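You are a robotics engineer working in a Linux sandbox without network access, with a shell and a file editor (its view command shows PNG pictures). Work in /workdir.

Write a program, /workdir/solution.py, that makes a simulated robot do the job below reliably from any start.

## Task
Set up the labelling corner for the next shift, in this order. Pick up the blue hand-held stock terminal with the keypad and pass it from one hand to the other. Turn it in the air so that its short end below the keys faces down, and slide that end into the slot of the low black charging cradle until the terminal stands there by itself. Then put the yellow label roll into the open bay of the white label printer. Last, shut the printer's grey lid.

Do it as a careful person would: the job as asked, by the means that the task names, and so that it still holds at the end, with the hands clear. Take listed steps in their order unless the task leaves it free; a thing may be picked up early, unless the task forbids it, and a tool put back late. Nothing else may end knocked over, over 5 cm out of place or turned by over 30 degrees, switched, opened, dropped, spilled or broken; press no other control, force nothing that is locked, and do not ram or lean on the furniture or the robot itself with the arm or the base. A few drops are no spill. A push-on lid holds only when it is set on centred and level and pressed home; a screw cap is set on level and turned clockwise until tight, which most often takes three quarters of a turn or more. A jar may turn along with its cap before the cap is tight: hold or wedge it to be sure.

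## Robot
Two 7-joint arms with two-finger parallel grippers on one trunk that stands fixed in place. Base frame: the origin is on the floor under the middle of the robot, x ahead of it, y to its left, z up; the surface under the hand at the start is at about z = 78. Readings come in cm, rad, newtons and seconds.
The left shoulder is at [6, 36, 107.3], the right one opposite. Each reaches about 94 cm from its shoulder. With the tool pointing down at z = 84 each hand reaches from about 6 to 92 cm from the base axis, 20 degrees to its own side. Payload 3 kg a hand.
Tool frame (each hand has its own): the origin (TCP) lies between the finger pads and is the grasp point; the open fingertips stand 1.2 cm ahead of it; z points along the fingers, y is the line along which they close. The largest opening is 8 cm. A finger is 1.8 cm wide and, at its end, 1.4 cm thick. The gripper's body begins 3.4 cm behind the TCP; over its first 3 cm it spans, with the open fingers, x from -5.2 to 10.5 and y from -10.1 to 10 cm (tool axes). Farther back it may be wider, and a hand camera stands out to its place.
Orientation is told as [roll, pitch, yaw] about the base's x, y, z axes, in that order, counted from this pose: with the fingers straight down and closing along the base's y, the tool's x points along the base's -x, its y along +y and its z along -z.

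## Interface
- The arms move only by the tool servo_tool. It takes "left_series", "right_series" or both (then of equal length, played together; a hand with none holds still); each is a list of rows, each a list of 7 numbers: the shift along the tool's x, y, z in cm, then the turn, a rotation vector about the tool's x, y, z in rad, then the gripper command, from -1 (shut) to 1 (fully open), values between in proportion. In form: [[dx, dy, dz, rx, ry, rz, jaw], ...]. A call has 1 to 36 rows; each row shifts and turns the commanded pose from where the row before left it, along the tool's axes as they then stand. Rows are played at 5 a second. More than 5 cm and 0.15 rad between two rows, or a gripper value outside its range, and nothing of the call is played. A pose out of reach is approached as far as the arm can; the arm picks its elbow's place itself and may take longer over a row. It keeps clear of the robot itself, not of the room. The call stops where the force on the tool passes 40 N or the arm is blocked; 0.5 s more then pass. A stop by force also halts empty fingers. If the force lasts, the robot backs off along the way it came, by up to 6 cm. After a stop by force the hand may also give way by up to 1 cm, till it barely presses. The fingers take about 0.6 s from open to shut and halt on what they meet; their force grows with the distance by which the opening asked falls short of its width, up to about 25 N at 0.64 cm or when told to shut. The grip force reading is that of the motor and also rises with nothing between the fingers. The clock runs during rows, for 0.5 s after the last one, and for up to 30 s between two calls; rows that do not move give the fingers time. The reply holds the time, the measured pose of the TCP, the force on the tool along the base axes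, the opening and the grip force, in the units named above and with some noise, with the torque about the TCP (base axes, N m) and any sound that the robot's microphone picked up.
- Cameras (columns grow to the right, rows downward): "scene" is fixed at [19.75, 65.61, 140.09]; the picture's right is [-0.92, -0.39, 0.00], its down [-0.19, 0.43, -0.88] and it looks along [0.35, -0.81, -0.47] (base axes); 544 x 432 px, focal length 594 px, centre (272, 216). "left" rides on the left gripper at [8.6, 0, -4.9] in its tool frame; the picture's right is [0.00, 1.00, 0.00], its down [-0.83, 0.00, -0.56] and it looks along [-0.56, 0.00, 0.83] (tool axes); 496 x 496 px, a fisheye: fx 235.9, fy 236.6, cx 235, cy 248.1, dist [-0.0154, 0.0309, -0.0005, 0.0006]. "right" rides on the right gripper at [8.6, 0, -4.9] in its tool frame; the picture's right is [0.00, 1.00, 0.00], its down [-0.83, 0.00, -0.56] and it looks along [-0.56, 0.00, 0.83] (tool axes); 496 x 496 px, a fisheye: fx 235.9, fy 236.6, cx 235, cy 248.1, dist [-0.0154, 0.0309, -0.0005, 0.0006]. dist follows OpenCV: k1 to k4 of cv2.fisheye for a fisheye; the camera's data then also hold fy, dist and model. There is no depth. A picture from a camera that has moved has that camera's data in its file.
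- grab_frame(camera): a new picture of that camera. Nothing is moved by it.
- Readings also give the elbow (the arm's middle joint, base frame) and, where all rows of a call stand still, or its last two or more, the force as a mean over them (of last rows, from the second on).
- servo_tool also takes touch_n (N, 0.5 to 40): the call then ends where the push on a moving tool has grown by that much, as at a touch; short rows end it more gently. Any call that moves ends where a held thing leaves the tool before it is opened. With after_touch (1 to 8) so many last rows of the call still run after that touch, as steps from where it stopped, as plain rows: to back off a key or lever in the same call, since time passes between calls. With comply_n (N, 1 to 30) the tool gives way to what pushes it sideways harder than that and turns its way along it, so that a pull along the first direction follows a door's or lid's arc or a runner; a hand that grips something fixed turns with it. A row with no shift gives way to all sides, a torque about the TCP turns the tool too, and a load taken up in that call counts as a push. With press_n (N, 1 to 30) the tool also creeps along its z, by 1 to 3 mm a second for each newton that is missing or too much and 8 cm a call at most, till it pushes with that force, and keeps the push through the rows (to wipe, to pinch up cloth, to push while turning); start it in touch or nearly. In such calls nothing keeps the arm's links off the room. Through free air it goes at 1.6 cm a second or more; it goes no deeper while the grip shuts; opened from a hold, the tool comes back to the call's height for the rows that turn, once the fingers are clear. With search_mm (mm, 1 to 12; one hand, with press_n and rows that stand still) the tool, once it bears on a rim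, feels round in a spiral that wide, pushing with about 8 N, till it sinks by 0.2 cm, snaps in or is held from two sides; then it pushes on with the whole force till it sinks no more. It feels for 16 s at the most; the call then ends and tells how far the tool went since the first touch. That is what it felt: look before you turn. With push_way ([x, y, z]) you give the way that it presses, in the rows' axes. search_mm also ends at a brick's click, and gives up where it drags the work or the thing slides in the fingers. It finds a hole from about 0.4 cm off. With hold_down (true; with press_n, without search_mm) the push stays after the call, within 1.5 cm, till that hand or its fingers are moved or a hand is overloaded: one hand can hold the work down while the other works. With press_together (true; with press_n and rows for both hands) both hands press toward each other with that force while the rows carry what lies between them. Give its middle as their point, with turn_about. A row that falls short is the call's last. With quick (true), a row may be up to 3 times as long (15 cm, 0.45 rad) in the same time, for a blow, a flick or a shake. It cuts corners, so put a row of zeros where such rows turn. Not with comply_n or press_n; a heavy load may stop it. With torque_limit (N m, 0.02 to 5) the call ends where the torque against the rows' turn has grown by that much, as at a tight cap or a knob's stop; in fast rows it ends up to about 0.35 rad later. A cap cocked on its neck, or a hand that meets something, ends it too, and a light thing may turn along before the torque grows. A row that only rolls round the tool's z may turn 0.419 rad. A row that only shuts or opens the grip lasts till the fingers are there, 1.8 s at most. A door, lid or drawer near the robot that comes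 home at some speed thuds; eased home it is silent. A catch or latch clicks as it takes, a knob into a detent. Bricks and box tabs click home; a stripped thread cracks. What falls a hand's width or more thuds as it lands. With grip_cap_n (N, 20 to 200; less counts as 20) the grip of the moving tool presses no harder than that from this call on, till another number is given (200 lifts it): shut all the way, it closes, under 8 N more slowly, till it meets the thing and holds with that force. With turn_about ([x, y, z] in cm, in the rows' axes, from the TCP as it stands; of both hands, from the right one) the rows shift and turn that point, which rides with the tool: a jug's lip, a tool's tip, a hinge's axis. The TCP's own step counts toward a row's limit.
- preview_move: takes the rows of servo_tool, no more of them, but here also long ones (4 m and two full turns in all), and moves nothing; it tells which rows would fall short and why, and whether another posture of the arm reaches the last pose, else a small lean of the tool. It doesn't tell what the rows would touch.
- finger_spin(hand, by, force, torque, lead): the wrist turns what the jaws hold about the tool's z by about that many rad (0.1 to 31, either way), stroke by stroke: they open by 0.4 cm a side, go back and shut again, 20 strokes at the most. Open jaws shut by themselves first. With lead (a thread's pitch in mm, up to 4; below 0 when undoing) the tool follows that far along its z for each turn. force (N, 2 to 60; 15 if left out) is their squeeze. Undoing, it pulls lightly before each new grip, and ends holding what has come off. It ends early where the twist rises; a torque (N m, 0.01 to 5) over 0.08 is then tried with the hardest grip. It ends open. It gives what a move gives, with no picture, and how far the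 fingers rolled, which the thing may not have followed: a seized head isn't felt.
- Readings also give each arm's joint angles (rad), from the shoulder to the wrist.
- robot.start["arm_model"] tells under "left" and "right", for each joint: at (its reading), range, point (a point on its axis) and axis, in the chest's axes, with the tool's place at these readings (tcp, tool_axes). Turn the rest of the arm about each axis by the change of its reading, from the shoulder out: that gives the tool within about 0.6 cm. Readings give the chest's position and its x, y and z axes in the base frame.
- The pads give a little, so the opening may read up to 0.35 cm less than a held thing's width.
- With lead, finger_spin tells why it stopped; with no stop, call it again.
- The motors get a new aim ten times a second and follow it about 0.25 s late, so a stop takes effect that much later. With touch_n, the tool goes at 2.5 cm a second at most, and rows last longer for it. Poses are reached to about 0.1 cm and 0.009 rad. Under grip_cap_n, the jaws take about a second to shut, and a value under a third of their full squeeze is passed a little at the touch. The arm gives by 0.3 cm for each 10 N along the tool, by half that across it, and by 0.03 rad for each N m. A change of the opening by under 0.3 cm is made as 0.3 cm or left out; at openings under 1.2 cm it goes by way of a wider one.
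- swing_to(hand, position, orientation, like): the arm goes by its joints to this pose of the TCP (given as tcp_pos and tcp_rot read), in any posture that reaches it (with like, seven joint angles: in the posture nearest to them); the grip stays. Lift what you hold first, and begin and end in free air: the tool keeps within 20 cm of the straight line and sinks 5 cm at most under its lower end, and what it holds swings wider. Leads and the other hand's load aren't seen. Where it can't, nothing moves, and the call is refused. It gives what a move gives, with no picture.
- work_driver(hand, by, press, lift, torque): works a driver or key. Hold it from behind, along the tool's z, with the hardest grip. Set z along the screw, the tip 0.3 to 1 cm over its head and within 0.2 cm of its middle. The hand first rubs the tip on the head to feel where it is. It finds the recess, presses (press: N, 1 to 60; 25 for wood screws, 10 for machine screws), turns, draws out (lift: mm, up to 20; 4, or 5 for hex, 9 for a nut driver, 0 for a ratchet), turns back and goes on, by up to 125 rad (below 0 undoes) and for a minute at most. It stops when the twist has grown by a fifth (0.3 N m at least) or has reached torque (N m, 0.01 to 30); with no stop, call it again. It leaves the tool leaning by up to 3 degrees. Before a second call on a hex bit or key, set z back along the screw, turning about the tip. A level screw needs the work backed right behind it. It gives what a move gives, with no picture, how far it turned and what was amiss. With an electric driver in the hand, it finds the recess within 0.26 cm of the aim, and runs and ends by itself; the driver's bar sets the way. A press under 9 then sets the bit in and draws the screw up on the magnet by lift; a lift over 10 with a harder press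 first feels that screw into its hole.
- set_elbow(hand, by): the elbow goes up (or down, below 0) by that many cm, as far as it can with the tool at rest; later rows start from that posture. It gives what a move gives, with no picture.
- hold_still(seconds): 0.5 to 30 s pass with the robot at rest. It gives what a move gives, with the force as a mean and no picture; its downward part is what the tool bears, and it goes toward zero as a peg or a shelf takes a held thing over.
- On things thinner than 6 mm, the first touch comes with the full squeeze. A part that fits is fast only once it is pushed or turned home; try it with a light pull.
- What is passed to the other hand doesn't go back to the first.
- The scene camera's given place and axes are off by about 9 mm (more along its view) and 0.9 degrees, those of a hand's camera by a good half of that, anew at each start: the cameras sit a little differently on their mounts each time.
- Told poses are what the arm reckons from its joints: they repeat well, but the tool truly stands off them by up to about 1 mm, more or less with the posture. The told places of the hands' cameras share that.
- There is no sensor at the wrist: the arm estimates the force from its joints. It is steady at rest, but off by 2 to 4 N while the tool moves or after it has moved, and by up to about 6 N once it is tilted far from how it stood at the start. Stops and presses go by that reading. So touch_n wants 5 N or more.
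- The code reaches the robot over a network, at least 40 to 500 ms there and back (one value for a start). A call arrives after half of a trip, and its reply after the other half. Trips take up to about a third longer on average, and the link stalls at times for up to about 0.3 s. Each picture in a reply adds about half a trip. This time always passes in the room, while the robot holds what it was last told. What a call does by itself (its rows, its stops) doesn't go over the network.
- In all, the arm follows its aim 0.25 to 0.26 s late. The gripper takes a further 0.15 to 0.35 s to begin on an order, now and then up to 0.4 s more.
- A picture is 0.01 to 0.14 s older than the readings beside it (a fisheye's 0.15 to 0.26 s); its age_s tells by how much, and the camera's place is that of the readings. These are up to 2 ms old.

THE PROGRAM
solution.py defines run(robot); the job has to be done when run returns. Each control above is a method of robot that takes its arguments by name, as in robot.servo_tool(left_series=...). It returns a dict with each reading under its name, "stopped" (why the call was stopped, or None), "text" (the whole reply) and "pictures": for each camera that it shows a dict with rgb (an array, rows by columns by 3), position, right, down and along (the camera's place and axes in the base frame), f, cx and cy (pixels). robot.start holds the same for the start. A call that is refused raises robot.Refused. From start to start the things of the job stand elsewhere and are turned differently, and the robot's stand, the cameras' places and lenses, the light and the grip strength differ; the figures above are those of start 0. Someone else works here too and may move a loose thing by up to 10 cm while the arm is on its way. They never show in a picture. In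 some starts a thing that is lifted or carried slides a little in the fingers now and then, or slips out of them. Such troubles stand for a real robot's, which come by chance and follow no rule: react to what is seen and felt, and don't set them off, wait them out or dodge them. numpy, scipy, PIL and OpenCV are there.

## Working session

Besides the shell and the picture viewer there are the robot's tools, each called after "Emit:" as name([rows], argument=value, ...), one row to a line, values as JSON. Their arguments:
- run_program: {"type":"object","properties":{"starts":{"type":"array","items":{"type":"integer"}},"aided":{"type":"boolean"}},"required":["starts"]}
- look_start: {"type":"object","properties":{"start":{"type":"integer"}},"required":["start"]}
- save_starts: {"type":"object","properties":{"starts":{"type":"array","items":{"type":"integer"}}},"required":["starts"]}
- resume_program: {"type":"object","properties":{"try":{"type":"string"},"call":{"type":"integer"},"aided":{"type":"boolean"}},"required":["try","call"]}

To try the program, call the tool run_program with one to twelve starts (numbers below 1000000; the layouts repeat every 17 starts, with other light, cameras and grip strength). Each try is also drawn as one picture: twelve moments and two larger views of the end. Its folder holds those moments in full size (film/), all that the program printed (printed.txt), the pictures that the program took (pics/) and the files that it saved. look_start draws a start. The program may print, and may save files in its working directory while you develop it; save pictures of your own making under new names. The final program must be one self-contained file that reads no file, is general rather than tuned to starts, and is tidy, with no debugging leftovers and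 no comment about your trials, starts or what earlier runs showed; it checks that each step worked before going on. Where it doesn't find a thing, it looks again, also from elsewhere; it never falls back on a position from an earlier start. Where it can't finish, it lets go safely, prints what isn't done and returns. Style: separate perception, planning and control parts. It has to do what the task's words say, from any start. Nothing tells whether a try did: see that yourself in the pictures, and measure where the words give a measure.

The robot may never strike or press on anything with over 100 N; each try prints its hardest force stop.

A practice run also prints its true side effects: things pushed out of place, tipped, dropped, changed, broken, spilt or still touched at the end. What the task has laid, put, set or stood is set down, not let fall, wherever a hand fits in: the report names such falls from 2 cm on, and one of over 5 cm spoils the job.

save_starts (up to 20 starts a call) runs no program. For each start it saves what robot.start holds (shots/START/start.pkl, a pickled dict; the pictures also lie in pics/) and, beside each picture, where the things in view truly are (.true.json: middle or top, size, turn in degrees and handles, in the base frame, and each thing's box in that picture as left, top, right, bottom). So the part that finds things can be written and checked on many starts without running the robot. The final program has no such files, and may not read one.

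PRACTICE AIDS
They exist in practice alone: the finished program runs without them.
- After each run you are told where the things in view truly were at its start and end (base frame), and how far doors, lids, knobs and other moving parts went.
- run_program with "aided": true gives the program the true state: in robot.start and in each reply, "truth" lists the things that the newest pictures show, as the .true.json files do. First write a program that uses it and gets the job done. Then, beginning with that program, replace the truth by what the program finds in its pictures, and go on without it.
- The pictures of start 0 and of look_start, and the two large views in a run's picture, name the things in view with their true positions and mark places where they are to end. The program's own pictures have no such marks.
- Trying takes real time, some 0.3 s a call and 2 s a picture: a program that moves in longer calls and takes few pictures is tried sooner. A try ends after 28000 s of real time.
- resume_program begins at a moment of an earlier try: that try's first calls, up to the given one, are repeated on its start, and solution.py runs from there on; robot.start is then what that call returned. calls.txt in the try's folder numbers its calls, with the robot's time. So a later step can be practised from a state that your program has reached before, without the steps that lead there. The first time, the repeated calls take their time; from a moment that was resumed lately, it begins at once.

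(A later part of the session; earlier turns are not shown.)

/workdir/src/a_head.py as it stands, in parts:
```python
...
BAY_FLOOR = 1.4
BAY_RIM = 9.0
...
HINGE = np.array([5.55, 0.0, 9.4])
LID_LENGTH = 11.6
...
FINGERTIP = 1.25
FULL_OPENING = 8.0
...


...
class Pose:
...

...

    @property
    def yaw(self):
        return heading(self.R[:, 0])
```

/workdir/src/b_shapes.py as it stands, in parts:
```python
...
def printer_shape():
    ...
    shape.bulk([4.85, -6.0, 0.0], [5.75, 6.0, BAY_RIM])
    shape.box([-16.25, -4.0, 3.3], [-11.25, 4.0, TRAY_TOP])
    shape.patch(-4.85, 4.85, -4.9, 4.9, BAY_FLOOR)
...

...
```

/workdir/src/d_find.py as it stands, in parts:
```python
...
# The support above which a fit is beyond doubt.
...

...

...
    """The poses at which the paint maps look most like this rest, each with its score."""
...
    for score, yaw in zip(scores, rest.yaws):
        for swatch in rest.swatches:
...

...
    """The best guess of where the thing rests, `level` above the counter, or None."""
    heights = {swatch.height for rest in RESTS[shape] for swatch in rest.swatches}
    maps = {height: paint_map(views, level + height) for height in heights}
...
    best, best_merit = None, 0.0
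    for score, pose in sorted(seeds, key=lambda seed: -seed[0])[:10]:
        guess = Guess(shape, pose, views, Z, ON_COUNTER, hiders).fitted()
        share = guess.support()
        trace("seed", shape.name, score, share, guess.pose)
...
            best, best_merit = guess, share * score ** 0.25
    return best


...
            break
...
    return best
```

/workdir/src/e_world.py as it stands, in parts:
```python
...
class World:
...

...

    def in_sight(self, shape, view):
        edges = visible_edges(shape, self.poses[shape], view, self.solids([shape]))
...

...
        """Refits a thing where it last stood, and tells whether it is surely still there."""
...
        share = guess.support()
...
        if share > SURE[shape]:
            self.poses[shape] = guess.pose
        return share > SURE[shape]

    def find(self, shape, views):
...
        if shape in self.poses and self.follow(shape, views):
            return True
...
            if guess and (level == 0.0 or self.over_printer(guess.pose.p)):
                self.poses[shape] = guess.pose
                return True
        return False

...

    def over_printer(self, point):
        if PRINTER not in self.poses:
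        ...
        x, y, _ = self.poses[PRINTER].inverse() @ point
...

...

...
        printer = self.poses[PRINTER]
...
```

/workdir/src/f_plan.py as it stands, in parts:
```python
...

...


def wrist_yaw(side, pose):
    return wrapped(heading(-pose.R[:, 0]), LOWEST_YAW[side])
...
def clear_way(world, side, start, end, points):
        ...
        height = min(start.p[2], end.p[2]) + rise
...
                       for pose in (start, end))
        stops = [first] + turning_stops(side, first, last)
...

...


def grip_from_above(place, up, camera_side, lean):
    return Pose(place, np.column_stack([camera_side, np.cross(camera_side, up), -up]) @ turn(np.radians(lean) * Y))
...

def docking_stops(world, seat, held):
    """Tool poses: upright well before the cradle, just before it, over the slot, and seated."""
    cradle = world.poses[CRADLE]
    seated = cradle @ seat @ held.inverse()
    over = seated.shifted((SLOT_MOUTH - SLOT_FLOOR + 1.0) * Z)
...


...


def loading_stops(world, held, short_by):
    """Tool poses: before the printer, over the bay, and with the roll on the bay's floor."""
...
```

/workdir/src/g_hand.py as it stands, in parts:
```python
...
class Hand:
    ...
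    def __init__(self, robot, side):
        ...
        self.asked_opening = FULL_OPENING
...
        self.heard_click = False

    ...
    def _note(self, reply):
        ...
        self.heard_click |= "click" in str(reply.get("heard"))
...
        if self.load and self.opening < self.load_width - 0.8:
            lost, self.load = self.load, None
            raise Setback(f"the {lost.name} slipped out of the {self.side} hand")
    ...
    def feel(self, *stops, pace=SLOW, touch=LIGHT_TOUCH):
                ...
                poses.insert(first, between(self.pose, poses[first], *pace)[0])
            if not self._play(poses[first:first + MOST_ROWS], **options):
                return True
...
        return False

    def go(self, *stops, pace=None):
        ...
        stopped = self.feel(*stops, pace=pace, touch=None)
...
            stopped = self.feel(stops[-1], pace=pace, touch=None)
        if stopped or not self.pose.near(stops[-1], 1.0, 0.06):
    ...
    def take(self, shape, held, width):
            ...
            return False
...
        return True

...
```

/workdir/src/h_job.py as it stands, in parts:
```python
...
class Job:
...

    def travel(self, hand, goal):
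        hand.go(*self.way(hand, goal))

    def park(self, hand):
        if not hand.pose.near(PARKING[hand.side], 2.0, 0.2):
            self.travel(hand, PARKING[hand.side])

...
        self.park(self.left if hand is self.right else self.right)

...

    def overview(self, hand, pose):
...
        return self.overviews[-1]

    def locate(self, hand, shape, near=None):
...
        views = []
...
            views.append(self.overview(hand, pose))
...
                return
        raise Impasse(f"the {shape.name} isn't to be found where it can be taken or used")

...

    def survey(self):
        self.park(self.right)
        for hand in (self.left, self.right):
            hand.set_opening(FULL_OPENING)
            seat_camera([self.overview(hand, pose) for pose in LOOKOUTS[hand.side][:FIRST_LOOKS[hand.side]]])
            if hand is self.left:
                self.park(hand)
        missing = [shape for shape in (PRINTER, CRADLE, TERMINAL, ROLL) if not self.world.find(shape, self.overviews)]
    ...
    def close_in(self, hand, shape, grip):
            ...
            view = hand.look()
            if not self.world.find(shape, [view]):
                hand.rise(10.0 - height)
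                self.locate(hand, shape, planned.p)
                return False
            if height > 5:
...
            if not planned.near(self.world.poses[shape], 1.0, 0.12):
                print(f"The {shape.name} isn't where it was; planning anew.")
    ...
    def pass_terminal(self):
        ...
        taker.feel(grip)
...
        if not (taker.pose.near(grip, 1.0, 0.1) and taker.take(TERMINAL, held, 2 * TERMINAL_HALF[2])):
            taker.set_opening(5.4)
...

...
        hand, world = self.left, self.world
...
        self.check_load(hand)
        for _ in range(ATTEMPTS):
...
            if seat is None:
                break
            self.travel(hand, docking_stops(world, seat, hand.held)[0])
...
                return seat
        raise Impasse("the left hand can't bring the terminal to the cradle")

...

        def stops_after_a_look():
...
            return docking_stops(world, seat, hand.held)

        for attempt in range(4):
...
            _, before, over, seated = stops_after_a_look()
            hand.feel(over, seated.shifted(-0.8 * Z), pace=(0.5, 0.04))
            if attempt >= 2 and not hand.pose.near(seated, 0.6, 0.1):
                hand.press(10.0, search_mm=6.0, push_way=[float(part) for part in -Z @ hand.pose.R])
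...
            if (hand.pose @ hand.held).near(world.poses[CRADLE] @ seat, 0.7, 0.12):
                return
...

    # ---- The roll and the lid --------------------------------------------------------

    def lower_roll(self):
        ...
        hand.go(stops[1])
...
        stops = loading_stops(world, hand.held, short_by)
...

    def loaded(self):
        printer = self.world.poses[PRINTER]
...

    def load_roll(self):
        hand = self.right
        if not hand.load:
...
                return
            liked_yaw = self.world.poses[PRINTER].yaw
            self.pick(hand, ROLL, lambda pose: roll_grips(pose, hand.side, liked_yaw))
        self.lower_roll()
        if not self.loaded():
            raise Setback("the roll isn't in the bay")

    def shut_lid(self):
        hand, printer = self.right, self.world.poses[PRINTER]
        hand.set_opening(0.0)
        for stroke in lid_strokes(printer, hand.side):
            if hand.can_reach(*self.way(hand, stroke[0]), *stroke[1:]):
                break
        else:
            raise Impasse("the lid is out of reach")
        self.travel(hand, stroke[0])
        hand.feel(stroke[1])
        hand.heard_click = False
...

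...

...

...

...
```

```bash
cd /workdir && cat > /tmp/ed.py <<'EOF'
def sub(p, old, new):
    s=open(p).read(); assert s.count(old)==1, (p, s.count(old), old); open(p,'w').write(s.replace(old,new))
def span(p, a, b, new):
    s=open(p).read(); i=s.index(a); j=s.index(b,i) if b else len(s); open(p,'w').write(s[:i]+new+s[j:])
EOF
grep -c graze src/c_fit.py; cp -r src /tmp/src_007; python - <<'EOF'
exec(open('/tmp/ed.py').read())
sub('src/a_head.py','BAY_RIM = 9.0\n','BAY_RIM = 9.0\nTRAY_TOP = 3.5\n')
sub('src/a_head.py','FULL_OPENING = 8.0\n','''FULL_OPENING = 8.0
# The arms: the wrist lies behind the tool and beside its axis, at most an arm's length from the shoulder.
SHOULDERS = {"left": np.array([6.0, 36.0, 107.3]), "right": np.array([6.0, -36.0, 107.3])}
WRIST_BEHIND, WRIST_BESIDE, ARM_LENGTH = 20.7, 8.8, 71.0
''')
sub('src/b_shapes.py','[-11.25, 4.0, 3.5])','[-11.25, 4.0, TRAY_TOP])')

p='src/d_find.py'
sub(p,'SURE = {TERMINAL: 0.78, ROLL: 0.72, PRINTER: 0.75, CRADLE: 0.62}','SURE = {TERMINAL: 0.78, ROLL: 0.78, PRINTER: 0.72, CRADLE: 0.6}\n# How far from its last place a thing is sought that someone may have moved.\nFARTHEST_MOVE = 13.0')
sub(p,'def likely_poses(rest, maps, level):','def likely_poses(rest, maps, level, region):')
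sub(p,'    scores = np.ones((len(rest.yaws), len(MAP_X), len(MAP_Y)), np.float32)\n','    scores = np.repeat(region[None], len(rest.yaws), 0).astype(np.float32)\n')
span(p,'def search(',None,'''def search(shape, views, hiders, level, around=None):
    """The best guess of where the thing rests, `level` above the counter, or None."""
    heights = {swatch.height for rest in RESTS[shape] for swatch in rest.swatches}
    maps = {height: paint_map(views, level + height) for height in heights}
    region = np.ones((len(MAP_X), len(MAP_Y)), bool)
    if around is not None:
        region = np.linalg.norm((plane(0.0) - around)[..., :2], axis=-1) < FARTHEST_MOVE
    seeds = [seed for rest in RESTS[shape] for seed in likely_poses(rest, maps, level, region)]
    best, best_merit = None, 0.0
    for score, pose in sorted(seeds, key=lambda seed: -seed[0])[:10]:
        guess = Guess(shape, pose, views, Z, ON_COUNTER, hiders).fitted()
        share = guess.support()
        trace("seed", shape.name, score, share, guess.pose)
        if share > 0.85 * SURE[shape] and share * score ** 0.25 > best_merit:
            best, best_merit = guess, share * score ** 0.25
    return best


def pose_in_hand(shape, views, expected, hiders):
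    """Where a held thing is in the frame of the first view's tool; it may have slid between the pads."""
    tool, hiders = views[0].tool, hiders + views[0].blinds
    best, best_merit = expected, 0.65 * SURE[shape]
    for angle, (x, z) in product((0.0, -0.2, 0.2, -0.45, 0.45, -0.8, 0.8),
                                 ((0, 0), (0, 1.5), (0, -1.5), (1.5, 0), (-1.5, 0), (3, 0), (-3, 0))):
        start = tool.nudged([x, 0, z, 0, angle, 0]) @ expected
        guess = Guess(shape, start, views, tool.R[:, 1], IN_FINGERS, hiders).fitted((1.0, 0.6, 0.4, 0.3, 0.2))
        found = tool.inverse() @ guess.pose
        spin = rotvec_of(found.R @ expected.R.T)[1]
        found = Pose([found.p[0], expected.p[1], found.p[2]], turn(spin * Y) @ expected.R)
        merit = guess.support() - (0.0 if found.near(expected, 0.7, 0.1) else 0.12)
        if merit > best_merit:
            best, best_merit = found, merit
        if merit > SURE[shape]:
            break
    trace("in hand", shape.name, len(views), best_merit, expected.twist_to(best))
    return best


''')

p='src/e_world.py'
span(p,'    def find(self','    def over_printer','''    def find(self, shape, views):
        """Looks for a known thing at and near its last place, and for any other everywhere."""
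        if shape in self.poses and self.follow(shape, views):
            return True
        around = self.poses[shape].p if shape in self.poses else None
        for level in (0.0, TRAY_TOP, BAY_RIM) if shape in (TERMINAL, ROLL) else (0.0,):
            guess = search(shape, views, self.solids([shape]), level, around)
            if guess and (level == 0.0 or self.over_printer(guess.pose.p)):
                self.poses[shape] = guess.pose
                return True
        return False

    def review(self, shape, view):
        """Takes note if a thing that shows in passing has been moved."""
        before = self.poses.get(shape)
        if before and self.in_sight(shape, view) and self.find(shape, [view]):
            if np.linalg.norm(self.poses[shape].p - before.p) < 2.5:
                self.poses[shape] = before

''')
sub(p,'return -12 < x < 6 and abs(y) < 6.5','return -17 < x < 6 and abs(y) < 6.5')
span(p,'    def measure_lid',None,'''    def lid_looks_shut(self, views):
        printer = self.poses[PRINTER]
        shut, raised = (Guess(LID, lid_pose(printer, angle), views, Z, LEANING, placed(PRINTER, printer))
                        .fitted((0.4, 0.3)).support() for angle in (0.0, LID_OPEN))
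        trace("lid", shut, raised)
        return shut > raised


''')
span(p,'    def guess(self','    def in_sight','''    def guess(self, shape, pose, views, hiders=()):
        return Guess(shape, pose, views, Z, ON_COUNTER, self.solids([shape]) + list(hiders))

''')
span(p,'    def follow(self','    def find(self','''    def follow(self, shape, views, hiders=()):
        """Refits a thing where it last stood, and tells whether it is surely still there."""
        guess = self.guess(shape, self.poses[shape], views, hiders).fitted()
        share = guess.support()
        trace("follow", shape.name, len(views), share, guess.pose)
        if share > SURE[shape]:
            self.poses[shape] = guess.pose
        return share > SURE[shape]

''')

p='src/f_plan.py'
sub(p,'def wrist_yaw(side, pose):','''def within_reach(side, pose):
    """The pose, drawn towards the shoulder if the arm is too short for it."""
    way = pose @ [0.0, 0.0, -WRIST_BEHIND] - SHOULDERS[side]
    along = way @ pose.R[:, 2]
    excess = np.hypot(along, np.linalg.norm(way - along * pose.R[:, 2]) - WRIST_BESIDE) - ARM_LENGTH
    return pose.shifted(-1.15 * max(excess, 0.0) * unit(way * [1, 1, 0]))


def wrist_yaw(side, pose):''')
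sub(p,'first, last = (pose.at_height(max(pose.p[2], height)) for pose in (start, end))','first, last = (within_reach(side, pose.at_height(height)) if height > pose.p[2] else pose\n                       for pose in (start, end))')
span(p,'def docking_stops','def loading_stops','''def docking_stops(world, seat, held):
    """Tool poses: upright well before the cradle, just before it, over the slot, and seated."""
    cradle = world.poses[CRADLE]
    seated = cradle @ seat @ held.inverse()
    over = seated.shifted((SLOT_MOUTH - SLOT_FLOOR + 1.0) * Z)
    return [over.shifted(2 * Z - distance * cradle.R[:, 0]) for distance in (22.0, 4.0)] + [over, seated]


def watching_pose(world):
    """Where the right hand's camera sees the cradle, and the face of a terminal in it or over it."""
    return world.poses[CRADLE] @ station((-19, -12, 26), 32, -28)


''')

p='src/g_hand.py'
sub(p,'''        self.load = self.held = self.load_width = None
''','''        self.load = self.held = self.load_width = self.last_held_at = None
''')
sub(p,'''        if self.load and self.opening < self.load_width - 0.8:
''','''        if self.load:
            self.last_held_at = self.pose.p
        if self.load and self.opening < self.load_width - 0.8:
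''')
sub(p,'''        if not stopped and not self.pose.near(stops[-1], 0.2, 0.015):
''','''        if not stopped and self.pose.near(stops[-1], 2.0, 0.15) and not self.pose.near(stops[-1], 0.2, 0.015):
''')
sub(p,'''            if not self._play(poses[first:first + MOST_ROWS], **options):
                return True
        return False
''','''            if not self._play(poses[first:first + MOST_ROWS], **options):
                return True
            if not self.pose.near(poses[first:first + MOST_ROWS][-1], 2.0, 0.15):
                raise Setback(f"the {self.side} hand fell short of where it should go")
        return False
''')
sub(p,'''    @property
    def points(self):
        return hand_points(self.opening, self.load, self.held)
''','''    @property
    def points(self):
        return hand_points(self.opening, self.load, self.held)

    @property
    def sees_load_edge_on(self):
        return self.load is TERMINAL and abs(self.held.R[1, 2]) > 0.7
''')

p='src/h_job.py'
span(p,'    def travel(self','    def survey(self','''    def travel(self, hand, goal):
        hand.go(*self.way(hand, goal))

    def park(self, hand):
        if not hand.pose.near(PARKING[hand.side], 2.0, 0.2):
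            self.travel(hand, PARKING[hand.side])

    def make_room_for(self, hand):
        self.park(self.left if hand is self.right else self.right)

    def look_from(self, hand, pose):
        self.travel(hand, within_reach(hand.side, pose))
        return hand.look()

    def overview(self, hand, pose):
        self.overviews.append(self.look_from(hand, pose))
        return self.overviews[-1]

    def locate(self, hand, shape, near=None):
        """Looks for a thing anew, first over `near`, then from one place after the other."""
        self.world.poses.pop(shape, None)
        self.make_room_for(hand)
        views = []
        for pose in ([] if near is None else lookouts_over(near)) + LOOKOUTS[hand.side]:
            views.append(self.overview(hand, pose))
            if len(views) > 1 and self.world.find(shape, views[-2:]):
                return
        raise Impasse(f"the {shape.name} isn't to be found where it can be taken or used")

    def check_load(self, hand, witness=None):
        """Looks how the held thing lies in the fingers now, and gives the views."""
        views = [hand.look()] + ([witness.look()] if witness else [])
        if witness or not hand.sees_load_edge_on:
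            hand.held = pose_in_hand(hand.load, views, hand.held, self.world.solids())
        return views

''')
sub(p,'''            if not self.world.find(shape, [view]):
                del self.world.poses[shape]
                self.locate(hand, shape, planned.p)
                return False
            if height > 5:
                self.refresh(view, ROLL if shape is TERMINAL else PRINTER)
''','''            if not self.world.find(shape, [view]):
                hand.rise(10.0 - height)
                self.locate(hand, shape, planned.p)
                return False
            if height > 5:
                self.world.review(ROLL if shape is TERMINAL else PRINTER, view)
''')
sub(p,'''        hand.set_opening(FULL_OPENING)
        if shape not in self.world.poses:
            self.locate(hand, shape, hand.pose.p)
''','''        self.make_room_for(hand)
        hand.set_opening(FULL_OPENING)
        if shape not in self.world.poses:
            self.locate(hand, shape, hand.last_held_at)
''')
sub(p,'''        held = taker.pose.inverse() @ giver.pose @ giver.held
''','''        held = taking_pose(terminal).inverse()
''')
span(p,'    def slide_terminal_in','    # ---- The roll and the lid','''    def bring_terminal_to_cradle(self):
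        """Turns the terminal upright, carries it to the cradle, and gives the seat that it is meant for."""
        hand, world = self.left, self.world
        self.make_room_for(hand)
        self.check_load(hand)
        for _ in range(ATTEMPTS):
            seat, planned = self.seat_within_reach(hand.held), world.poses[CRADLE]
            if seat is None:
                break
            self.travel(hand, docking_stops(world, seat, hand.held)[0])
            if not world.find(CRADLE, self.check_load(hand)):
                self.locate(self.right, CRADLE, planned.p)
                self.make_room_for(hand)
            elif planned.near(world.poses[CRADLE], 2.0, 0.2):
                hand.go(docking_stops(world, seat, hand.held)[1])
                return seat
        raise Impasse("the left hand can't bring the terminal to the cradle")

    def slide_terminal_in(self, seat):
        hand, world, witness = self.left, self.world, None
        watch = watching_pose(world)
        if hand.sees_load_edge_on and self.right.can_reach(*self.way(self.right, watch)):
            witness = self.right
            self.travel(witness, watch)

        def stops_after_a_look():
            views = self.check_load(hand, witness)
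            if not world.follow(CRADLE, views, placed(TERMINAL, hand.pose @ hand.held)) and witness:
                raise Setback("the cradle isn't where it was")
            return docking_stops(world, seat, hand.held)

        for attempt in range(4):
            _, before, over, _ = stops_after_a_look()
            hand.go(before, over.shifted(0.2 * (before.p - over.p)), pace=SLOW)
            _, before, over, seated = stops_after_a_look()
            hand.feel(over, seated.shifted(-0.8 * Z), pace=(0.5, 0.04))
            if attempt >= 2 and not hand.pose.near(seated, 0.6, 0.1):
                hand.press(10.0, search_mm=6.0, push_way=[float(part) for part in -Z @ hand.pose.R])
            self.check_load(hand, witness)
            if (hand.pose @ hand.held).near(world.poses[CRADLE] @ seat, 0.7, 0.12):
                return
            print("The terminal didn't go down into the slot; lining it up again.")
            hand.go(hand.pose.at_height(before.p[2]), before, pace=SLOW)
        raise Impasse("the terminal doesn't go into the slot")

    def dock_terminal(self):
        if not self.passed:
            if not self.right.load:
                self.pick(self.right, TERMINAL, lambda pose: terminal_grips(pose, True))
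            self.pass_terminal()
        hand = self.left
        if not hand.load:
            if np.linalg.norm((hand.last_held_at - self.world.poses[CRADLE].p)[:2]) < 10 and self.docked():
                return
            self.pick(hand, TERMINAL, lambda pose: terminal_grips(pose, False),
                      lambda grip: self.seat_within_reach(grip.tool.inverse()) is not None)
        self.slide_terminal_in(self.bring_terminal_to_cradle())
        hand.set_opening(min(hand.opening + 2.8, FULL_OPENING))
        hand.go(hand.pose.nudged([0, 0, -6, 0, 0, 0]), pace=SLOW)
        hand.rise(4.0)
        if not self.docked():
            raise Setback("the terminal doesn't stand in the cradle")

    def docked(self):
        """Looks whether the terminal stands in the cradle, if need be from a second place."""
        if self.right.pose.near(watching_pose(self.world), 3.0, 0.2):
            if self.world.terminal_is_docked([self.right.look()]):
                return True
        self.make_room_for(self.left)
        front = self.world.poses[CRADLE] @ station((-16, 0, 28), 0, -17)
        return any(self.world.terminal_is_docked([self.look_from(self.left, pose)])
                   for pose in (front, LOOKOUTS["left"][0]))

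''')
sub(p,'world.find(PRINTER, [self.check_load(hand)])','world.find(PRINTER, self.check_load(hand))')
span(p,'    def loaded(self','    # ---- Seeing it through','''    def loaded(self):
        printer = self.world.poses[PRINTER]
        return any(self.world.roll_is_in_bay([self.look_from(self.right, printer @ pose)])
                   for pose in (station((0, 0, 19)), station((-1, 0, 26), 0, -12)))

    def load_roll(self):
        hand = self.right
        if not hand.load:
            if ROLL not in self.world.poses and self.world.over_printer(hand.last_held_at) and self.loaded():
                return
            liked_yaw = self.world.poses[PRINTER].yaw
            self.pick(hand, ROLL, lambda pose: roll_grips(pose, hand.side, liked_yaw))
        self.lower_roll()
        if not self.loaded():
            raise Setback("the roll isn't in the bay")

    def shut_lid(self):
        hand, printer = self.right, self.world.poses[PRINTER]
        hand.set_opening(0.0)
        for stroke in lid_strokes(printer, hand.side):
            if hand.can_reach(*self.way(hand, stroke[0]), *stroke[1:]):
                break
        else:
            raise Impasse("the lid is out of reach")
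        self.travel(hand, stroke[0])
        hand.feel(stroke[1])
        hand.heard_click = False
        hand.feel(*stroke[2:], touch=20.0)
        axes = printer.R @ TOOL_DOWN
        hand.go(lid_contact(printer, 0.15, 10.6, 1.2, 0.0, axes), pace=SLOW)
        hand.feel(lid_contact(printer, 0.0, 10.6, -0.6, 0.0, axes), pace=CREEP)
        for force in (14.0, 22.0, 30.0):
            if not hand.heard_click:
                hand.press(force)
        if not hand.heard_click:
            hand.feel(hand.pose.shifted(-1.5 * Z), pace=CREEP, touch=None)
        latched = hand.heard_click
        hand.rise(6.0, SLOW)
        hand.set_opening(FULL_OPENING)
        view = self.look_from(hand, printer @ station((-12, 0, 24), 0, -6))
        if not (self.world.lid_looks_shut([view]) and latched):
            raise Setback("the lid hasn't latched")
        self.world.lid_angle = 0.0

''')
span(p,'    def withdraw(self','    def leave_safely','''    def withdraw(self):
        """Takes the empty hands out of the way of whatever has come down."""
        for hand in (self.right, self.left):
            with suppress(Setback):
                if not hand.load:
                    if hand.pose.p[2] < COUNTER_Z + 24:
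                        hand.go(hand.pose.nudged([0, 0, -4, 0, 0, 0]), pace=STEADY)
                        hand.go(within_reach(hand.side, hand.pose.at_height(max(hand.pose.p[2], COUNTER_Z + 25))))
                    self.park(hand)

''')
sub(p,'''        for hand in (self.left, self.right):
            with suppress(Setback):
                if hand.load:
''','''        self.withdraw()
        for hand in (self.left, self.right):
            with suppress(Setback):
                if hand.load:
''')
span('src/f_plan.py','def lookout_over','def grip_from_above','''def lookouts_over(point):
    x, y = np.clip(point[:2], (36, -30), (66, 22))
    return [station((x - 2, y - 4, COUNTER_Z + 25), 10, 6), station((x + 2, y + 4, COUNTER_Z + 25), -10, 6)]


''')
sub('src/g_hand.py','''        self.load, self.held, self.load_width = shape, held, self.opening
''','''        self.load, self.held, self.load_width, self.last_held_at = shape, held, self.opening, self.pose.p
''')
EOF
./build.sh dev && python -m pyflakes solution.py 2>&1 | head
```

```text
3
1577 solution.py
python3.13: No module named pyflakes
```

Emit:
run_program(starts=[15,13,8], aided=true)

```text
start 15: the program ran to its end; ended at 200 s after 127 calls; force stops 0; side effects: none; picture: runs/008_start15/film.png
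truly, at the start (base frame, cm): stock terminal middle [49.8, 8.0, 79.2], turned -90.0 degrees; charging cradle well top [80.0, 20.0, 79.8], turned -90.0 degrees; label roll middle [64.2, -19.0, 81.1], turned -66.0 degrees; printer roll bay top [74.8, 4.0, 79.4], turned -90.0 degrees; printer lid middle [81.3, 4.0, 92.9], turned to 100.0 degrees (shut 0.0, open 100.0); kids wash bottle middle [65.2, -48.9, 90.8], turned -87.0 degrees; price checker middle [76.0, -20.0, 88.0], turned -90.0 degrees; dome cap middle [62.0, -44.3, 86.1], turned 88.0 degrees; rubber stamp middle [50.0, -25.0, 81.9], turned -90.0 degrees; printer power key middle [65.2, 8.0, 87.0], slid to -0.0 (shut 0.0, open 0.2); dome cap middle [72.7, -48.5, 91.1], turned -87.0 degrees; price checker clear key middle [72.2, -22.8, 81.2], slid to -0.0 (shut 0.0, open 0.2); kids wash bottle middle [69.5, -44.5, 86.1], turned 88.0 degrees; print key middle [65.2, 0.0, 87.0], slid to -0.0 (shut 0.0, open 0.2); price checker power key middle [72.2, -17.2, 81.2], slid to -0.0 (shut 0.0, open 0.2); terminal one key middle [50.6, 9.8, 80.4], slid to -0.0 (shut 0.0, open 0.2)
truly, at the end (base frame, cm): stock terminal middle [80.1, 20.0, 87.6], turned -90.0 degrees; printer lid middle [74.7, 4.0, 87.4], turned to -0.0 degrees (shut 0.0, open 100.0); rubber stamp middle [50.0, -25.0, 81.9], turned -90.0 degrees; dome cap middle [62.0, -44.3, 86.1], turned 88.0 degrees; kids wash bottle middle [65.2, -48.9, 90.8], turned -87.0 degrees; kids wash bottle middle [66.7, -46.1, 81.2], turned -100.0 degrees; kids wash bottle middle [69.5, -44.5, 86.1], turned 88.0 degrees; dome cap middle [72.7, -48.5, 91.1], turned -87.0 degrees; printer power key middle [65.2, 8.0, 87.0], slid to -0.0 (shut 0.0, open 0.2); kids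 wash bottle middle [64.9, -59.7, 91.4], turned -100.0 degrees; kids wash bottle middle [67.6, -53.5, 86.3], turned -84.0 degrees; price checker clear key middle [72.2, -22.8, 81.2], slid to -0.0 (shut 0.0, open 0.2); print key middle [65.2, 0.0, 87.0], slid to -0.0 (shut 0.0, open 0.2); price checker middle [76.0, -20.0, 88.0], turned -90.0 degrees; price checker power key middle [72.2, -17.2, 81.2], slid to -0.0 (shut 0.0, open 0.2)
truly, parts that move: printer lid turns from 0 (shut) to 100 (open) degrees: 100 at the start, -0 to 100 on the way, -0 at the end; printer power key slides from 0 (shut) to 2 (open) mm: -0 at the start, -0 to -0 on the way, -0 at the end; price checker clear key slides from 0 (shut) to 2 (open) mm: -0 at the start, -0 to -0 on the way, -0 at the end; print key slides from 0 (shut) to 2 (open) mm: -0 at the start, -0 to -0 on the way, -0 at the end; price checker power key slides from 0 (shut) to 2 (open) mm: -0 at the start, -0 to -0 on the way, -0 at the end; terminal one key slides from 0 (shut) to 2 (open) mm: -0 at the start, -0 to -0 on the way, -0 at the end; terminal four key slides from 0 (shut) to 2 (open) mm: -0 at the start, -0 to -0 on the way, -0 at the end; terminal seven key slides from 0 (shut) to 2 (open) mm: -0 at the start, -0 to -0 on the way, -0 at the end
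Done: the terminal stands in its cradle, the roll is in the printer and the lid is shut.

start 13: the program ran to its end; ended at 280 s after 168 calls; force stops 0; side effects: none; picture: runs/008_start13/film.png
truly, at the start (base frame, cm): stock terminal middle [49.8, 8.0, 79.2], turned -90.0 degrees; charging cradle well top [80.0, 20.0, 79.8], turned -90.0 degrees; label roll middle [63.0, -26.3, 81.1], turned 20.0 degrees; printer roll bay top [74.8, 4.0, 79.4], turned -90.0 degrees; printer lid middle [81.3, 4.0, 92.9], turned to 100.0 degrees (shut 0.0, open 100.0); price checker middle [76.0, -20.0, 88.0], turned -90.0 degrees; price checker power key middle [72.2, -17.2, 81.2], slid to -0.0 (shut 0.0, open 0.2); price checker clear key middle [72.2, -22.8, 81.2], slid to -0.0 (shut 0.0, open 0.2); print key middle [65.2, 0.0, 87.0], slid to -0.0 (shut 0.0, open 0.2); rubber stamp middle [50.0, -25.0, 81.9], turned -90.0 degrees; dome cap middle [62.0, -44.3, 86.1], turned 88.0 degrees; printer power key middle [65.2, 8.0, 87.0], slid to -0.0 (shut 0.0, open 0.2); dome cap middle [72.7, -48.5, 91.1], turned -87.0 degrees; kids wash bottle middle [69.5, -44.5, 86.1], turned 88.0 degrees; kids wash bottle middle [65.2, -48.9, 90.8], turned -87.0 degrees; label printer middle [69.5, 4.0, 82.9], turned -90.0 degrees
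truly, at the end (base frame, cm): stock terminal middle [38.4, 9.0, 79.3], turned -84.0 degrees; charging cradle well top [80.0, 20.0, 79.8], turned -90.0 degrees; label roll middle [63.0, -26.3, 81.1], turned 20.0 degrees; printer lid middle [81.3, 4.0, 92.9], turned to 100.0 degrees (shut 0.0, open 100.0); left bench drawer middle [44.7, -6.6, 63.7], slid to 0.0 (shut 0.0, open 38.0); printer power key middle [65.2, 8.0, 87.0], slid to -0.0 (shut 0.0, open 0.2); print key middle [65.2, 0.0, 87.0], slid to -0.0 (shut 0.0, open 0.2); label printer middle [69.5, 4.0, 82.9], turned -90.0 degrees; rubber stamp middle [50.0, -25.0, 81.9], turned -90.0 degrees; dome cap middle [62.0, -44.3, 86.1], turned 88.0 degrees; kids wash bottle middle [65.2, -48.9, 90.8], turned -87.0 degrees; price checker power key middle [72.2, -17.2, 81.2], slid to -0.0 (shut 0.0, open 0.2); charging cradle middle [80.0, 20.0, 81.8], turned -90.0 degrees; price checker clear key middle [72.2, -22.8, 81.2], slid to -0.0 (shut 0.0, open 0.2); kids wash bottle middle [66.7, -46.1, 81.2], turned -100.0 degrees; kids wash bottle middle [69.5, -44.5, 86.1], turned 88.0 degrees
truly, parts that move: printer lid turns from 0 (shut) to 100 (open) degrees: 100 at the start, 100 to 100 on the way, 100 at the end; price checker power key slides from 0 (shut) to 2 (open) mm: -0 at the start, -0 to -0 on the way, -0 at the end; price checker clear key slides from 0 (shut) to 2 (open) mm: -0 at the start, -0 to -0 on the way, -0 at the end; print key slides from 0 (shut) to 2 (open) mm: -0 at the start, -0 to -0 on the way, -0 at the end; printer power key slides from 0 (shut) to 2 (open) mm: -0 at the start, -0 to -0 on the way, -0 at the end; terminal one key slides from 0 (shut) to 2 (open) mm: -0 at the start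, -0 to -0 on the way, -0 at the end; terminal four key slides from 0 (shut) to 2 (open) mm: -0 at the start, -0 to -0 on the way, -0 at the end; terminal seven key slides from 0 (shut) to 2 (open) mm: -0 at the start, -0 to -0 on the way, -0 at the end
Setback: the terminal slipped out of the left hand; trying again.
Stopped because the left hand can't bring the terminal to the cradle. Not done: docking the terminal, loading the roll, shutting the lid.

start 8: the program ran to its end; ended at 112 s after 111 calls; force stops 0; side effects: none; picture: runs/008_start8/film.png
truly, at the start (base frame, cm): stock terminal middle [44.7, -2.0, 79.2], turned -90.0 degrees; charging cradle well top [75.0, 10.0, 79.8], turned -90.0 degrees; label roll middle [24.5, -24.2, 81.1], turned 129.0 degrees; printer roll bay top [69.7, -6.0, 79.4], turned -90.0 degrees; printer lid middle [76.3, -6.0, 92.9], turned to 100.0 degrees (shut 0.0, open 100.0); print key middle [60.2, -10.0, 87.0], slid to -0.0 (shut 0.0, open 0.2); printer power key middle [60.2, -2.0, 87.0], slid to -0.0 (shut 0.0, open 0.2); price checker middle [71.0, -30.0, 88.0], turned -90.0 degrees; rubber stamp middle [45.0, -35.0, 81.9], turned -90.0 degrees; terminal three key middle [45.6, -3.8, 80.4], slid to -0.0 (shut 0.0, open 0.2); terminal six key middle [44.1, -3.8, 80.4], slid to -0.0 (shut 0.0, open 0.2); price checker power key middle [67.2, -27.2, 81.2], slid to -0.0 (shut 0.0, open 0.2); terminal nine key middle [42.6, -3.8, 80.4], slid to -0.0 (shut 0.0, open 0.2); terminal enter key middle [41.1, -3.8, 80.4], slid to -0.0 (shut 0.0, open 0.2)
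truly, at the end (base frame, cm): stock terminal middle [75.0, 9.8, 87.6], turned -90.0 degrees; charging cradle well top [75.0, 10.0, 79.8], turned -90.0 degrees; label roll middle [24.5, -24.2, 81.1], turned 129.0 degrees; printer lid middle [76.3, -6.0, 92.9], turned to 100.0 degrees (shut 0.0, open 100.0); rubber stamp middle [45.0, -35.0, 81.9], turned -90.0 degrees; print key middle [60.2, -10.0, 87.0], slid to -0.0 (shut 0.0, open 0.2); price checker middle [71.0, -30.0, 88.0], turned -90.0 degrees; dome cap middle [57.0, -54.3, 86.1], turned 88.0 degrees; price checker power key middle [67.2, -27.2, 81.2], slid to -0.0 (shut 0.0, open 0.2); price checker clear key middle [67.2, -32.8, 81.2], slid to -0.0 (shut 0.0, open 0.2); printer power key middle [60.2, -2.0, 87.0], slid to -0.0 (shut 0.0, open 0.2); kids wash bottle middle [60.2, -58.9, 90.8], turned -87.0 degrees; label printer middle [64.5, -6.0, 82.9], turned -90.0 degrees; kids wash bottle middle [64.5, -54.5, 86.1], turned 88.0 degrees
truly, parts that move: printer lid turns from 0 (shut) to 100 (open) degrees: 100 at the start, 100 to 100 on the way, 100 at the end; print key slides from 0 (shut) to 2 (open) mm: -0 at the start, -0 to -0 on the way, -0 at the end; printer power key slides from 0 (shut) to 2 (open) mm: -0 at the start, -0 to -0 on the way, -0 at the end; terminal three key slides from 0 (shut) to 2 (open) mm: -0 at the start, -0 to -0 on the way, -0 at the end; terminal six key slides from 0 (shut) to 2 (open) mm: -0 at the start, -0 to -0 on the way, -0 at the end; price checker power key slides from 0 (shut) to 2 (open) mm: -0 at the start, -0 to -0 on the way, -0 at the end; terminal nine key slides from 0 (shut) to 2 (open) mm: -0 at the start, -0 to -0 on the way, -0 at the end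; terminal enter key slides from 0 (shut) to 2 (open) mm: -0 at the start, -0 to -0 on the way, -0 at the end
Stopped because the label roll lies where the right hand can't take it. Not done: loading the roll, shutting the lid.
```

```bash
cd /workdir && cat > dev/t.sh <<'EOF'
#!/bin/bash
# t.sh run from to [width] : compact trace
awk -v a=$2 -v b=$3 '{n=substr($1,2)+0; if(n>=a&&n<=b)print}' /workdir/runs/$1/trace.txt | grep -v -e ' seed ' | awk '/TRUE/{k=$0; sub(/^#[0-9]+ t[0-9]+ +/,"",k); if(last[$4]==k)next; last[$4]=k} {print}' | sed 's/: the force on the tool changed by.*//; s/  */ /g; s/-0\.0\b/0/g' | cut -c1-${4:-170}
EOF
chmod +x dev/t.sh; dev/t.sh 008_start13 50 112 200 | grep -v 'TRUE label'; echo; dev/t.sh 008_start8 84 89 300 | grep -v TRUE
```

```text
#50 t76 TRUE stock terminal [42.0, 0.2, 93.8] 0.00 65
#50 t76 play left 6 <42.00 4.87 96.05|-65.7 -0.1 0.1> {'touch_n': 8.0} err [0.03 0.01 0.04] w 5.40 F [-0.4 0. -0.2] 
#51 t78 TRUE stock terminal [42.0, 0.1, 93.8] 0.00 65
#51 t78 play left 4 <42.03 4.88 96.09|-65.7 0.0 0.2> err [ 0. 0.03 -0.02] w 2.40 F [-0.6 -0.2 -0.2] 
#52 t79 play right 4 <42.02 -1.03 93.86|-0.1 -17.2 90.2> err [ 0. -0.01 0.02] w 7.99 F [-1.5 1.1 -0.4] 
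#53 t81 play right 4 <42.01 -3.40 101.53|-0.1 -17.1 90.1> err [-0.04 -0.01 -0.09] w 7.99 F [0.5 0.5 0. ] 
#54 t84 play right 10 <42.00 -28.00 112.00|0.0 0.0 20.0> err [-0.01 -0.1 -0.01] w 7.99 F [ 0.1 -0.2 -0.5] 
#57 t85 preview left <79.90 19.92 92.68|0.0 0.0 -89.8> ok
#58 t87 TRUE stock terminal [52.7, -7.6, 79.6] 76.00 87
#58 t87 play left 22 <57.90 19.85 99.17|0.0 0.0 -89.8> err [-13.21 -12.5 0.99] w 0.00 F [-1.3 -1.7 0.2] stopped in row 6 (left hand): the held thing left the tool; the commanded p thud, thud
#58 t87 PRINT Setback: the terminal slipped out of the left hand; trying again.
#59 t88 TRUE stock terminal [52.9, -8.0, 79.3] 73.00 90
#59 t88 play left 2 <45.15 10.66 102.36|-56.3 -7.7 -13.1> err [-0.07 -0.04 -0.05] w 0.00 F [-2.1 -2.2 -1. ] 
#60 t89 play left 1 <45.08 10.62 103.00|-56.3 -7.5 -13.0> err [0.06 0.01 0.05] w 0.00 F [-0.4 -0.5 -1.2] 
#61 t91 play left 8 <44.00 36.00 112.00|0.0 0.0 -20.0> err [ 0.03 0.08 -0.02] w 0.00 F [ 1.2 -0.4 -1.7] 
#62 t93 play left 4 <44.03 36.08 111.98|0.2 -0.3 -20.0> err [ 0. 0. -0.01] w 7.99 F [ 1.5 -0.3 -1.7] 
#63 t97 play left 10 <42.69 3.35 103.00|0.0 6.0 10.0> err [ 0.03 -0.03 0.11] w 7.99 F [-0.6 -0.6 1.5] 
#66 t100 play left 3 <46.69 11.35 103.00|0.0 6.0 -10.0> err [0. 0.02 0.04] w 7.99 F [-0.5 -2.5 -1.3] 
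#69 t101 preview left <48.68 -6.80 79.70|0 38.0 162.4> ok
#70 t101 preview left <80.40 19.92 92.13|0 -52.0 -179.8> left hand would fall short: row 5, 6, 7 (row 5: the arm is stretched; short by 11.6 cm and 0.0 rad; no clear posture reaches the last pose from
#71 t101 preview left <79.40 19.92 92.13|0.0 -52.0 0.2> ok
#72 t110 play left 27 <48.68 -6.80 89.70|0 38.0 162.4> err [ 0.01 -0.07 -0.01] w 7.99 F [ 0.6 -0.8 -0.5] 
#74 t111 follow terminal 1 1.00 <52.90 -8.10 79.20|0.0 0.0 -17.4>
#74 t111 follow label roll 1 0.99 <62.92 -26.38 81.11|0 0 0.0>
#75 t113 play left 2 <48.51 -6.73 83.20|0 38.0 162.6> err [-0.01 -0.02 0.06] w 7.99 F [ 2.2 -0.2 -1.1] 
#77 t114 follow terminal 1 1.00 <52.92 -8.12 79.21|0.0 0.0 -17.4>
#78 t115 play left 1 <48.53 -6.74 82.91|0 38.0 162.6> err [-0.03 0.01 -0.03] w 7.99 F [ 1.8 -0.2 -1.4] 
#79 t117 play left 4 <48.53 -6.74 79.71|0 38.0 162.6> {'touch_n': 8.0} err [0.04 0.03 0.04] w 7.99 F [ 1.7 -2.3 -0.6] 
#80 t119 TRUE stock terminal [52.9, -8.1, 79.3] 73.00 90
#80 t119 play left 4 <48.57 -6.71 79.75|0.0 37.9 163.1> err [0. 0.01 0. ] w 7.01 F [ 1.4 -2.1 -0.9] 
#82 t120 in hand terminal 1 0.51 [0. 0. 0. 0. 0. 0.]
#83 t122 TRUE stock terminal [53.0, -8.0, 85.3] 73.00 90
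#83 t122 play left 3 <48.57 -6.70 85.75|0.0 37.8 163.0> err [ 0.02 0. -0.04] w 7.01 F [ 0.5 -1.7 -4.9] 
#84 t124 TRUE stock terminal [53.0, -8.1, 85.3] 73.00 90
#85 t124 in hand terminal 1 0.99 [ 0.02 0. -0.08 0. -0. 0. ]
#86 t124 preview left <80.34 19.92 92.11|0 -52.1 -179.8> left hand would fall short: row 3, 4, 5 (row 3: the arm is stretched; short by 11.8 cm and 0.0 rad; no clear posture reaches the last pose from
#87 t124 preview left <79.47 19.92 92.11|0.0 -52.2 0.2> ok
#88 t132 TRUE stock terminal [54.1, 15.5, 101.9] -150.00 123
#88 t132 play left 36 <54.85 12.00 104.74|20.7 2.4 -58.5> err [ 0.09 -0.11 -0.05] w 7.01 F [ 0.2 -1.7 -2.7] 
#89 t137 TRUE stock terminal [57.8, 20.0, 94.1] -89.00 179
#89 t137 play left 16 <57.47 19.85 98.60|0.0 -52.2 0.2> err [-0.09 0.04 0.07] w 7.01 F [-0.5 -1.5 -3.6] 
#90 t139 TRUE stock terminal [57.8, 19.9, 94.0] -89.00 180
#91 t139 TRUE stock terminal [57.8, 19.9, 94.0] -90.00 180
#91 t139 in hand terminal 1 0.79 [ 0.07 0. -0.02 0. -0. 0. ]
#91 t139 follow cradle 1 0.11 <79.64 20.10 77.98|0.0 0 -6.9>
#92 t143 TRUE stock terminal [40.8, 37.1, 108.9] -110.00 128
#92 t143 play left 15 <44.00 36.00 112.00|0.0 0.0 -20.0> err [-0.08 -0.03 0.02] w 7.01 F [ 0.9 0.3 -4.4] 
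#93 t147 play right 14 <62.30 14.45 103.00|0 6.0 10.0> err [-0.08 0.11 0.02] w 7.99 F [-1.8 0.3 0.1] 
#96 t150 play right 3 <59.98 16.48 103.00|0 6.0 -10.0> err [ 0.02 -0.02 -0.02] w 7.99 F [-0.4 -0.8 -0.1] 
#99 t155 play right 14 <42.00 -28.00 112.00|0.0 0.0 20.0> err [-0.04 -0.02 0.03] w 7.99 F [-0.3 1.3 -0.6] 
#100 t155 preview left <80.27 19.90 92.06|0.0 -52.2 -179.9> left hand would fall short: row 5, 6, 7 (row 5: the arm is stretched; short by 11.7 cm and 0.0 rad; no clear posture reaches the last pose f
#101 t155 preview left <79.42 19.90 92.06|0 -52.2 0.1> ok
#102 t159 TRUE stock terminal [57.9, 20.0, 93.9] -90.00 180
#102 t159 play left 15 <57.42 19.88 98.55|0 -52.2 0.1> err [ 0.02 0.04 -0.1 ] w 7.01 F [-0.1 -1.9 -2.5] 
#104 t160 in hand terminal 1 0.81 [0.04 0. 0.03 0. 0. 0. ]
#104 t160 follow cradle 1 0.13 <80.67 19.85 78.00|0 0 -10.3>
#105 t166 TRUE stock terminal [40.8, 37.1, 108.8] -110.00 128
#105 t166 play left 18 <44.00 36.00 112.00|0.0 0.0 -20.0> err [-0.06 0.01 -0.03] w 7.01 F [ 0.8 0. -0.8] 
#106 t169 TRUE stock terminal [40.9, 37.1, 108.9] -110.00 128
#106 t169 play right 14 <62.32 14.44 103.00|0.0 6.0 10.0> err [ 0.16 -0.01 0. ] w 7.99 F [-1.7 -0.8 0.8] 
#107 t170 TRUE stock terminal [40.9, 37.2, 108.9] -110.00 128
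#109 t172 TRUE stock terminal [40.9, 37.1, 108.9] -110.00 128
#109 t172 play right 3 <60.00 16.47 103.00|0 6.0 -10.0> err [-0.07 -0.1 0.04] w 7.99 F [-0.6 0.1 0.9] 
#112 t178 TRUE stock terminal [40.9, 37.1, 108.8] -110.00 128
#112 t178 play right 14 <42.00 -28.00 112.00|0.0 0.0 20.0> err [-0.04 0.04 -0.11] w 7.99 F [ 0. 0.3 -0.2] 

#84 t106 play left 12 <44.00 36.00 112.00|0.0 0.0 -20.0> err [-0.09 -0.15 -0.27] w 5.22 F [ 0.7 -2.8 0.3] 
#85 t107 play left 1 <44.00 36.00 112.00|0.0 0.0 -20.0> err [-0.01 0.07 0.08] w 5.22 F [ 0.1 -1.8 -0.3] 
#86 t107 preview right <24.45 -24.12 83.58|0.0 0.0 15.0> right hand would fall short: row 3, 4, 5 (row 3: joint 2, 4 at its end (1 is at the shoulder); short by 3.3 cm and 0.035 rad; another posture of the arm reaches the last pose)
#87 t107 preview right <24.45 -24.12 83.58|0.0 0.0 22.5> right hand would fall short: row 3, 4, 5 (row 3: joint 2, 4 at its end (1 is at the shoulder); short by 3.2 cm and 0.035 rad; another posture of the arm reaches the last pose)
#88 t107 preview right <24.45 -24.12 83.58|0.0 0.0 -82.5> right hand would fall short: row 4, 5, 6 (row 4: joint 2, 4 at its end (1 is at the shoulder); short by 2.9 cm and 0.14 rad; another posture of the arm reaches the last pose)
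#89 t107 preview right <24.45 -24.12 83.58|0.0 0.0 -75.0> right hand would fall short: row 3, 4, 5 (row 3: joint 2, 4 at its end (1 is at the shoulder); short by 3.0 cm and 0.14 rad; another posture of the arm reaches the last pose)
```

```bash
cd /workdir && cat > /tmp/a.py <<'EOF'
exec(open('/workdir/dev/runs.py').read())
V,w=load_calls('008_start13',False)
ims=[draw(V[n],[],k=1) for n in (65,74,77,82,91,48)]
cv2.imwrite('/tmp/o.png',tile(ims,3))
EOF
python /tmp/a.py
```

```text
(no output)
```

View /tmp/o.png

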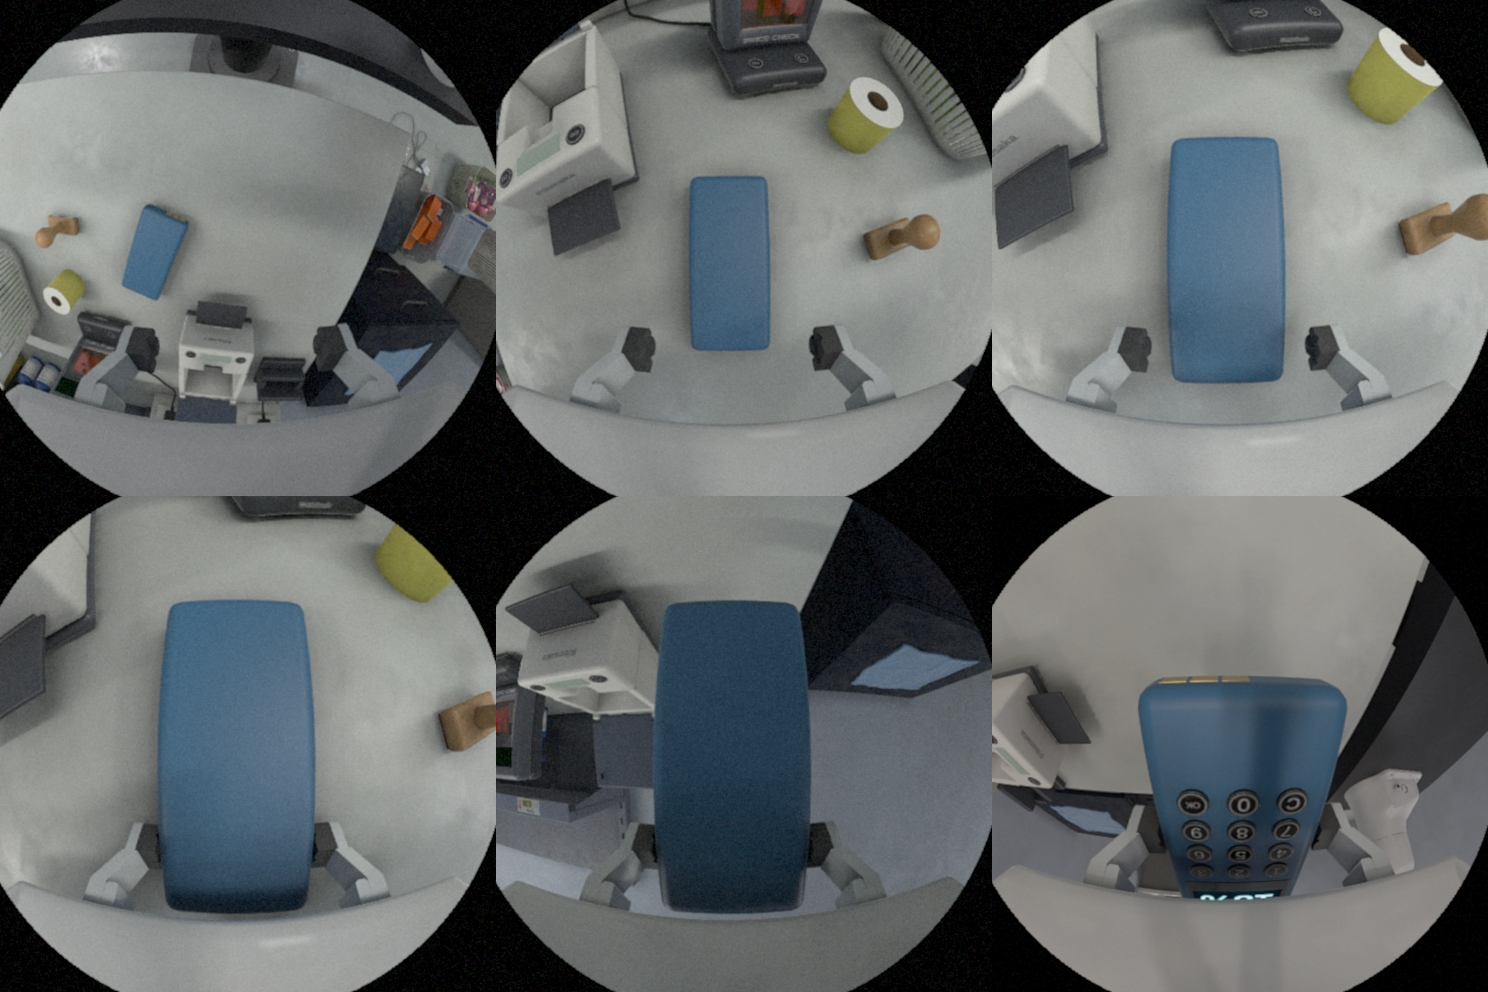

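```bash
cd /workdir && cat > /tmp/a.py <<'EOF'
exec(open('/workdir/dev/runs.py').read())
V,w=load_calls('008_start13')
def face(v,pose,end,k=45):
    ys=np.linspace(-4,4,8*k); zs=np.linspace(2,-2,4*k)
    pts=np.stack(np.broadcast_arrays(end*7.75,ys[None,:],zs[:,None]),-1)
    val,_=v.at(pose@pts,v.rgb.astype(np.float32))
    el=pose.inverse()@v.pose.p-[end*7.75,0,0]
    im=np.clip(255*(val[...,::-1]/255.)**(1/1.5),0,255).astype(np.uint8).copy()
    cv2.putText(im,'%d end%d eye %s'%(v.n,end,el.round()),(3,14),0,0.45,(0,0,255),1)
    return im
T=w.poses[TERMINAL]; ims=[]
for n in (4,14,23,27,30):
    ims.append(face(V[n],T,-1))
D=Pose([52.9,-8.1,79.2],turn(np.radians(-17.4)*Z)@turn(np.pi*X))
for n in (65,68): ims.append(face(V[n],D,-1))
for n in (74,): ims.append(face(V[n],D,1))
Th=V[48].tool@terminal_grips(Pose(),True)[0].tool.inverse()
ims.append(face(V[48],Th,-1))
for n in (7,10,17,20,23): 
    e=(T.inverse()@V[n].pose.p)[0]
    if e>7.75: ims.append(face(V[n],T,1))
for n in (97,95,98):
    pass
print([n for n in V])
V2,w2=load_calls('008_start15')
seat=w2.poses[CRADLE]@SEATS[0]
for n in list(V2)[-5:]:
    if V2[n].pose.p[2]>99: ims.append(face(V2[n],seat,1))
cv2.imwrite('/tmp/o.png',tile(ims,4))
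EOF
python /tmp/a.py
```

```text
[4, 7, 10, 14, 17, 20, 23, 27, 30, 35, 42, 45, 48, 56, 65, 68, 74, 77, 82, 85, 91, 95, 98, 104, 108, 111, 117, 121, 124, 130, 134, 137, 143, 148, 151, 157, 162, 165]
```

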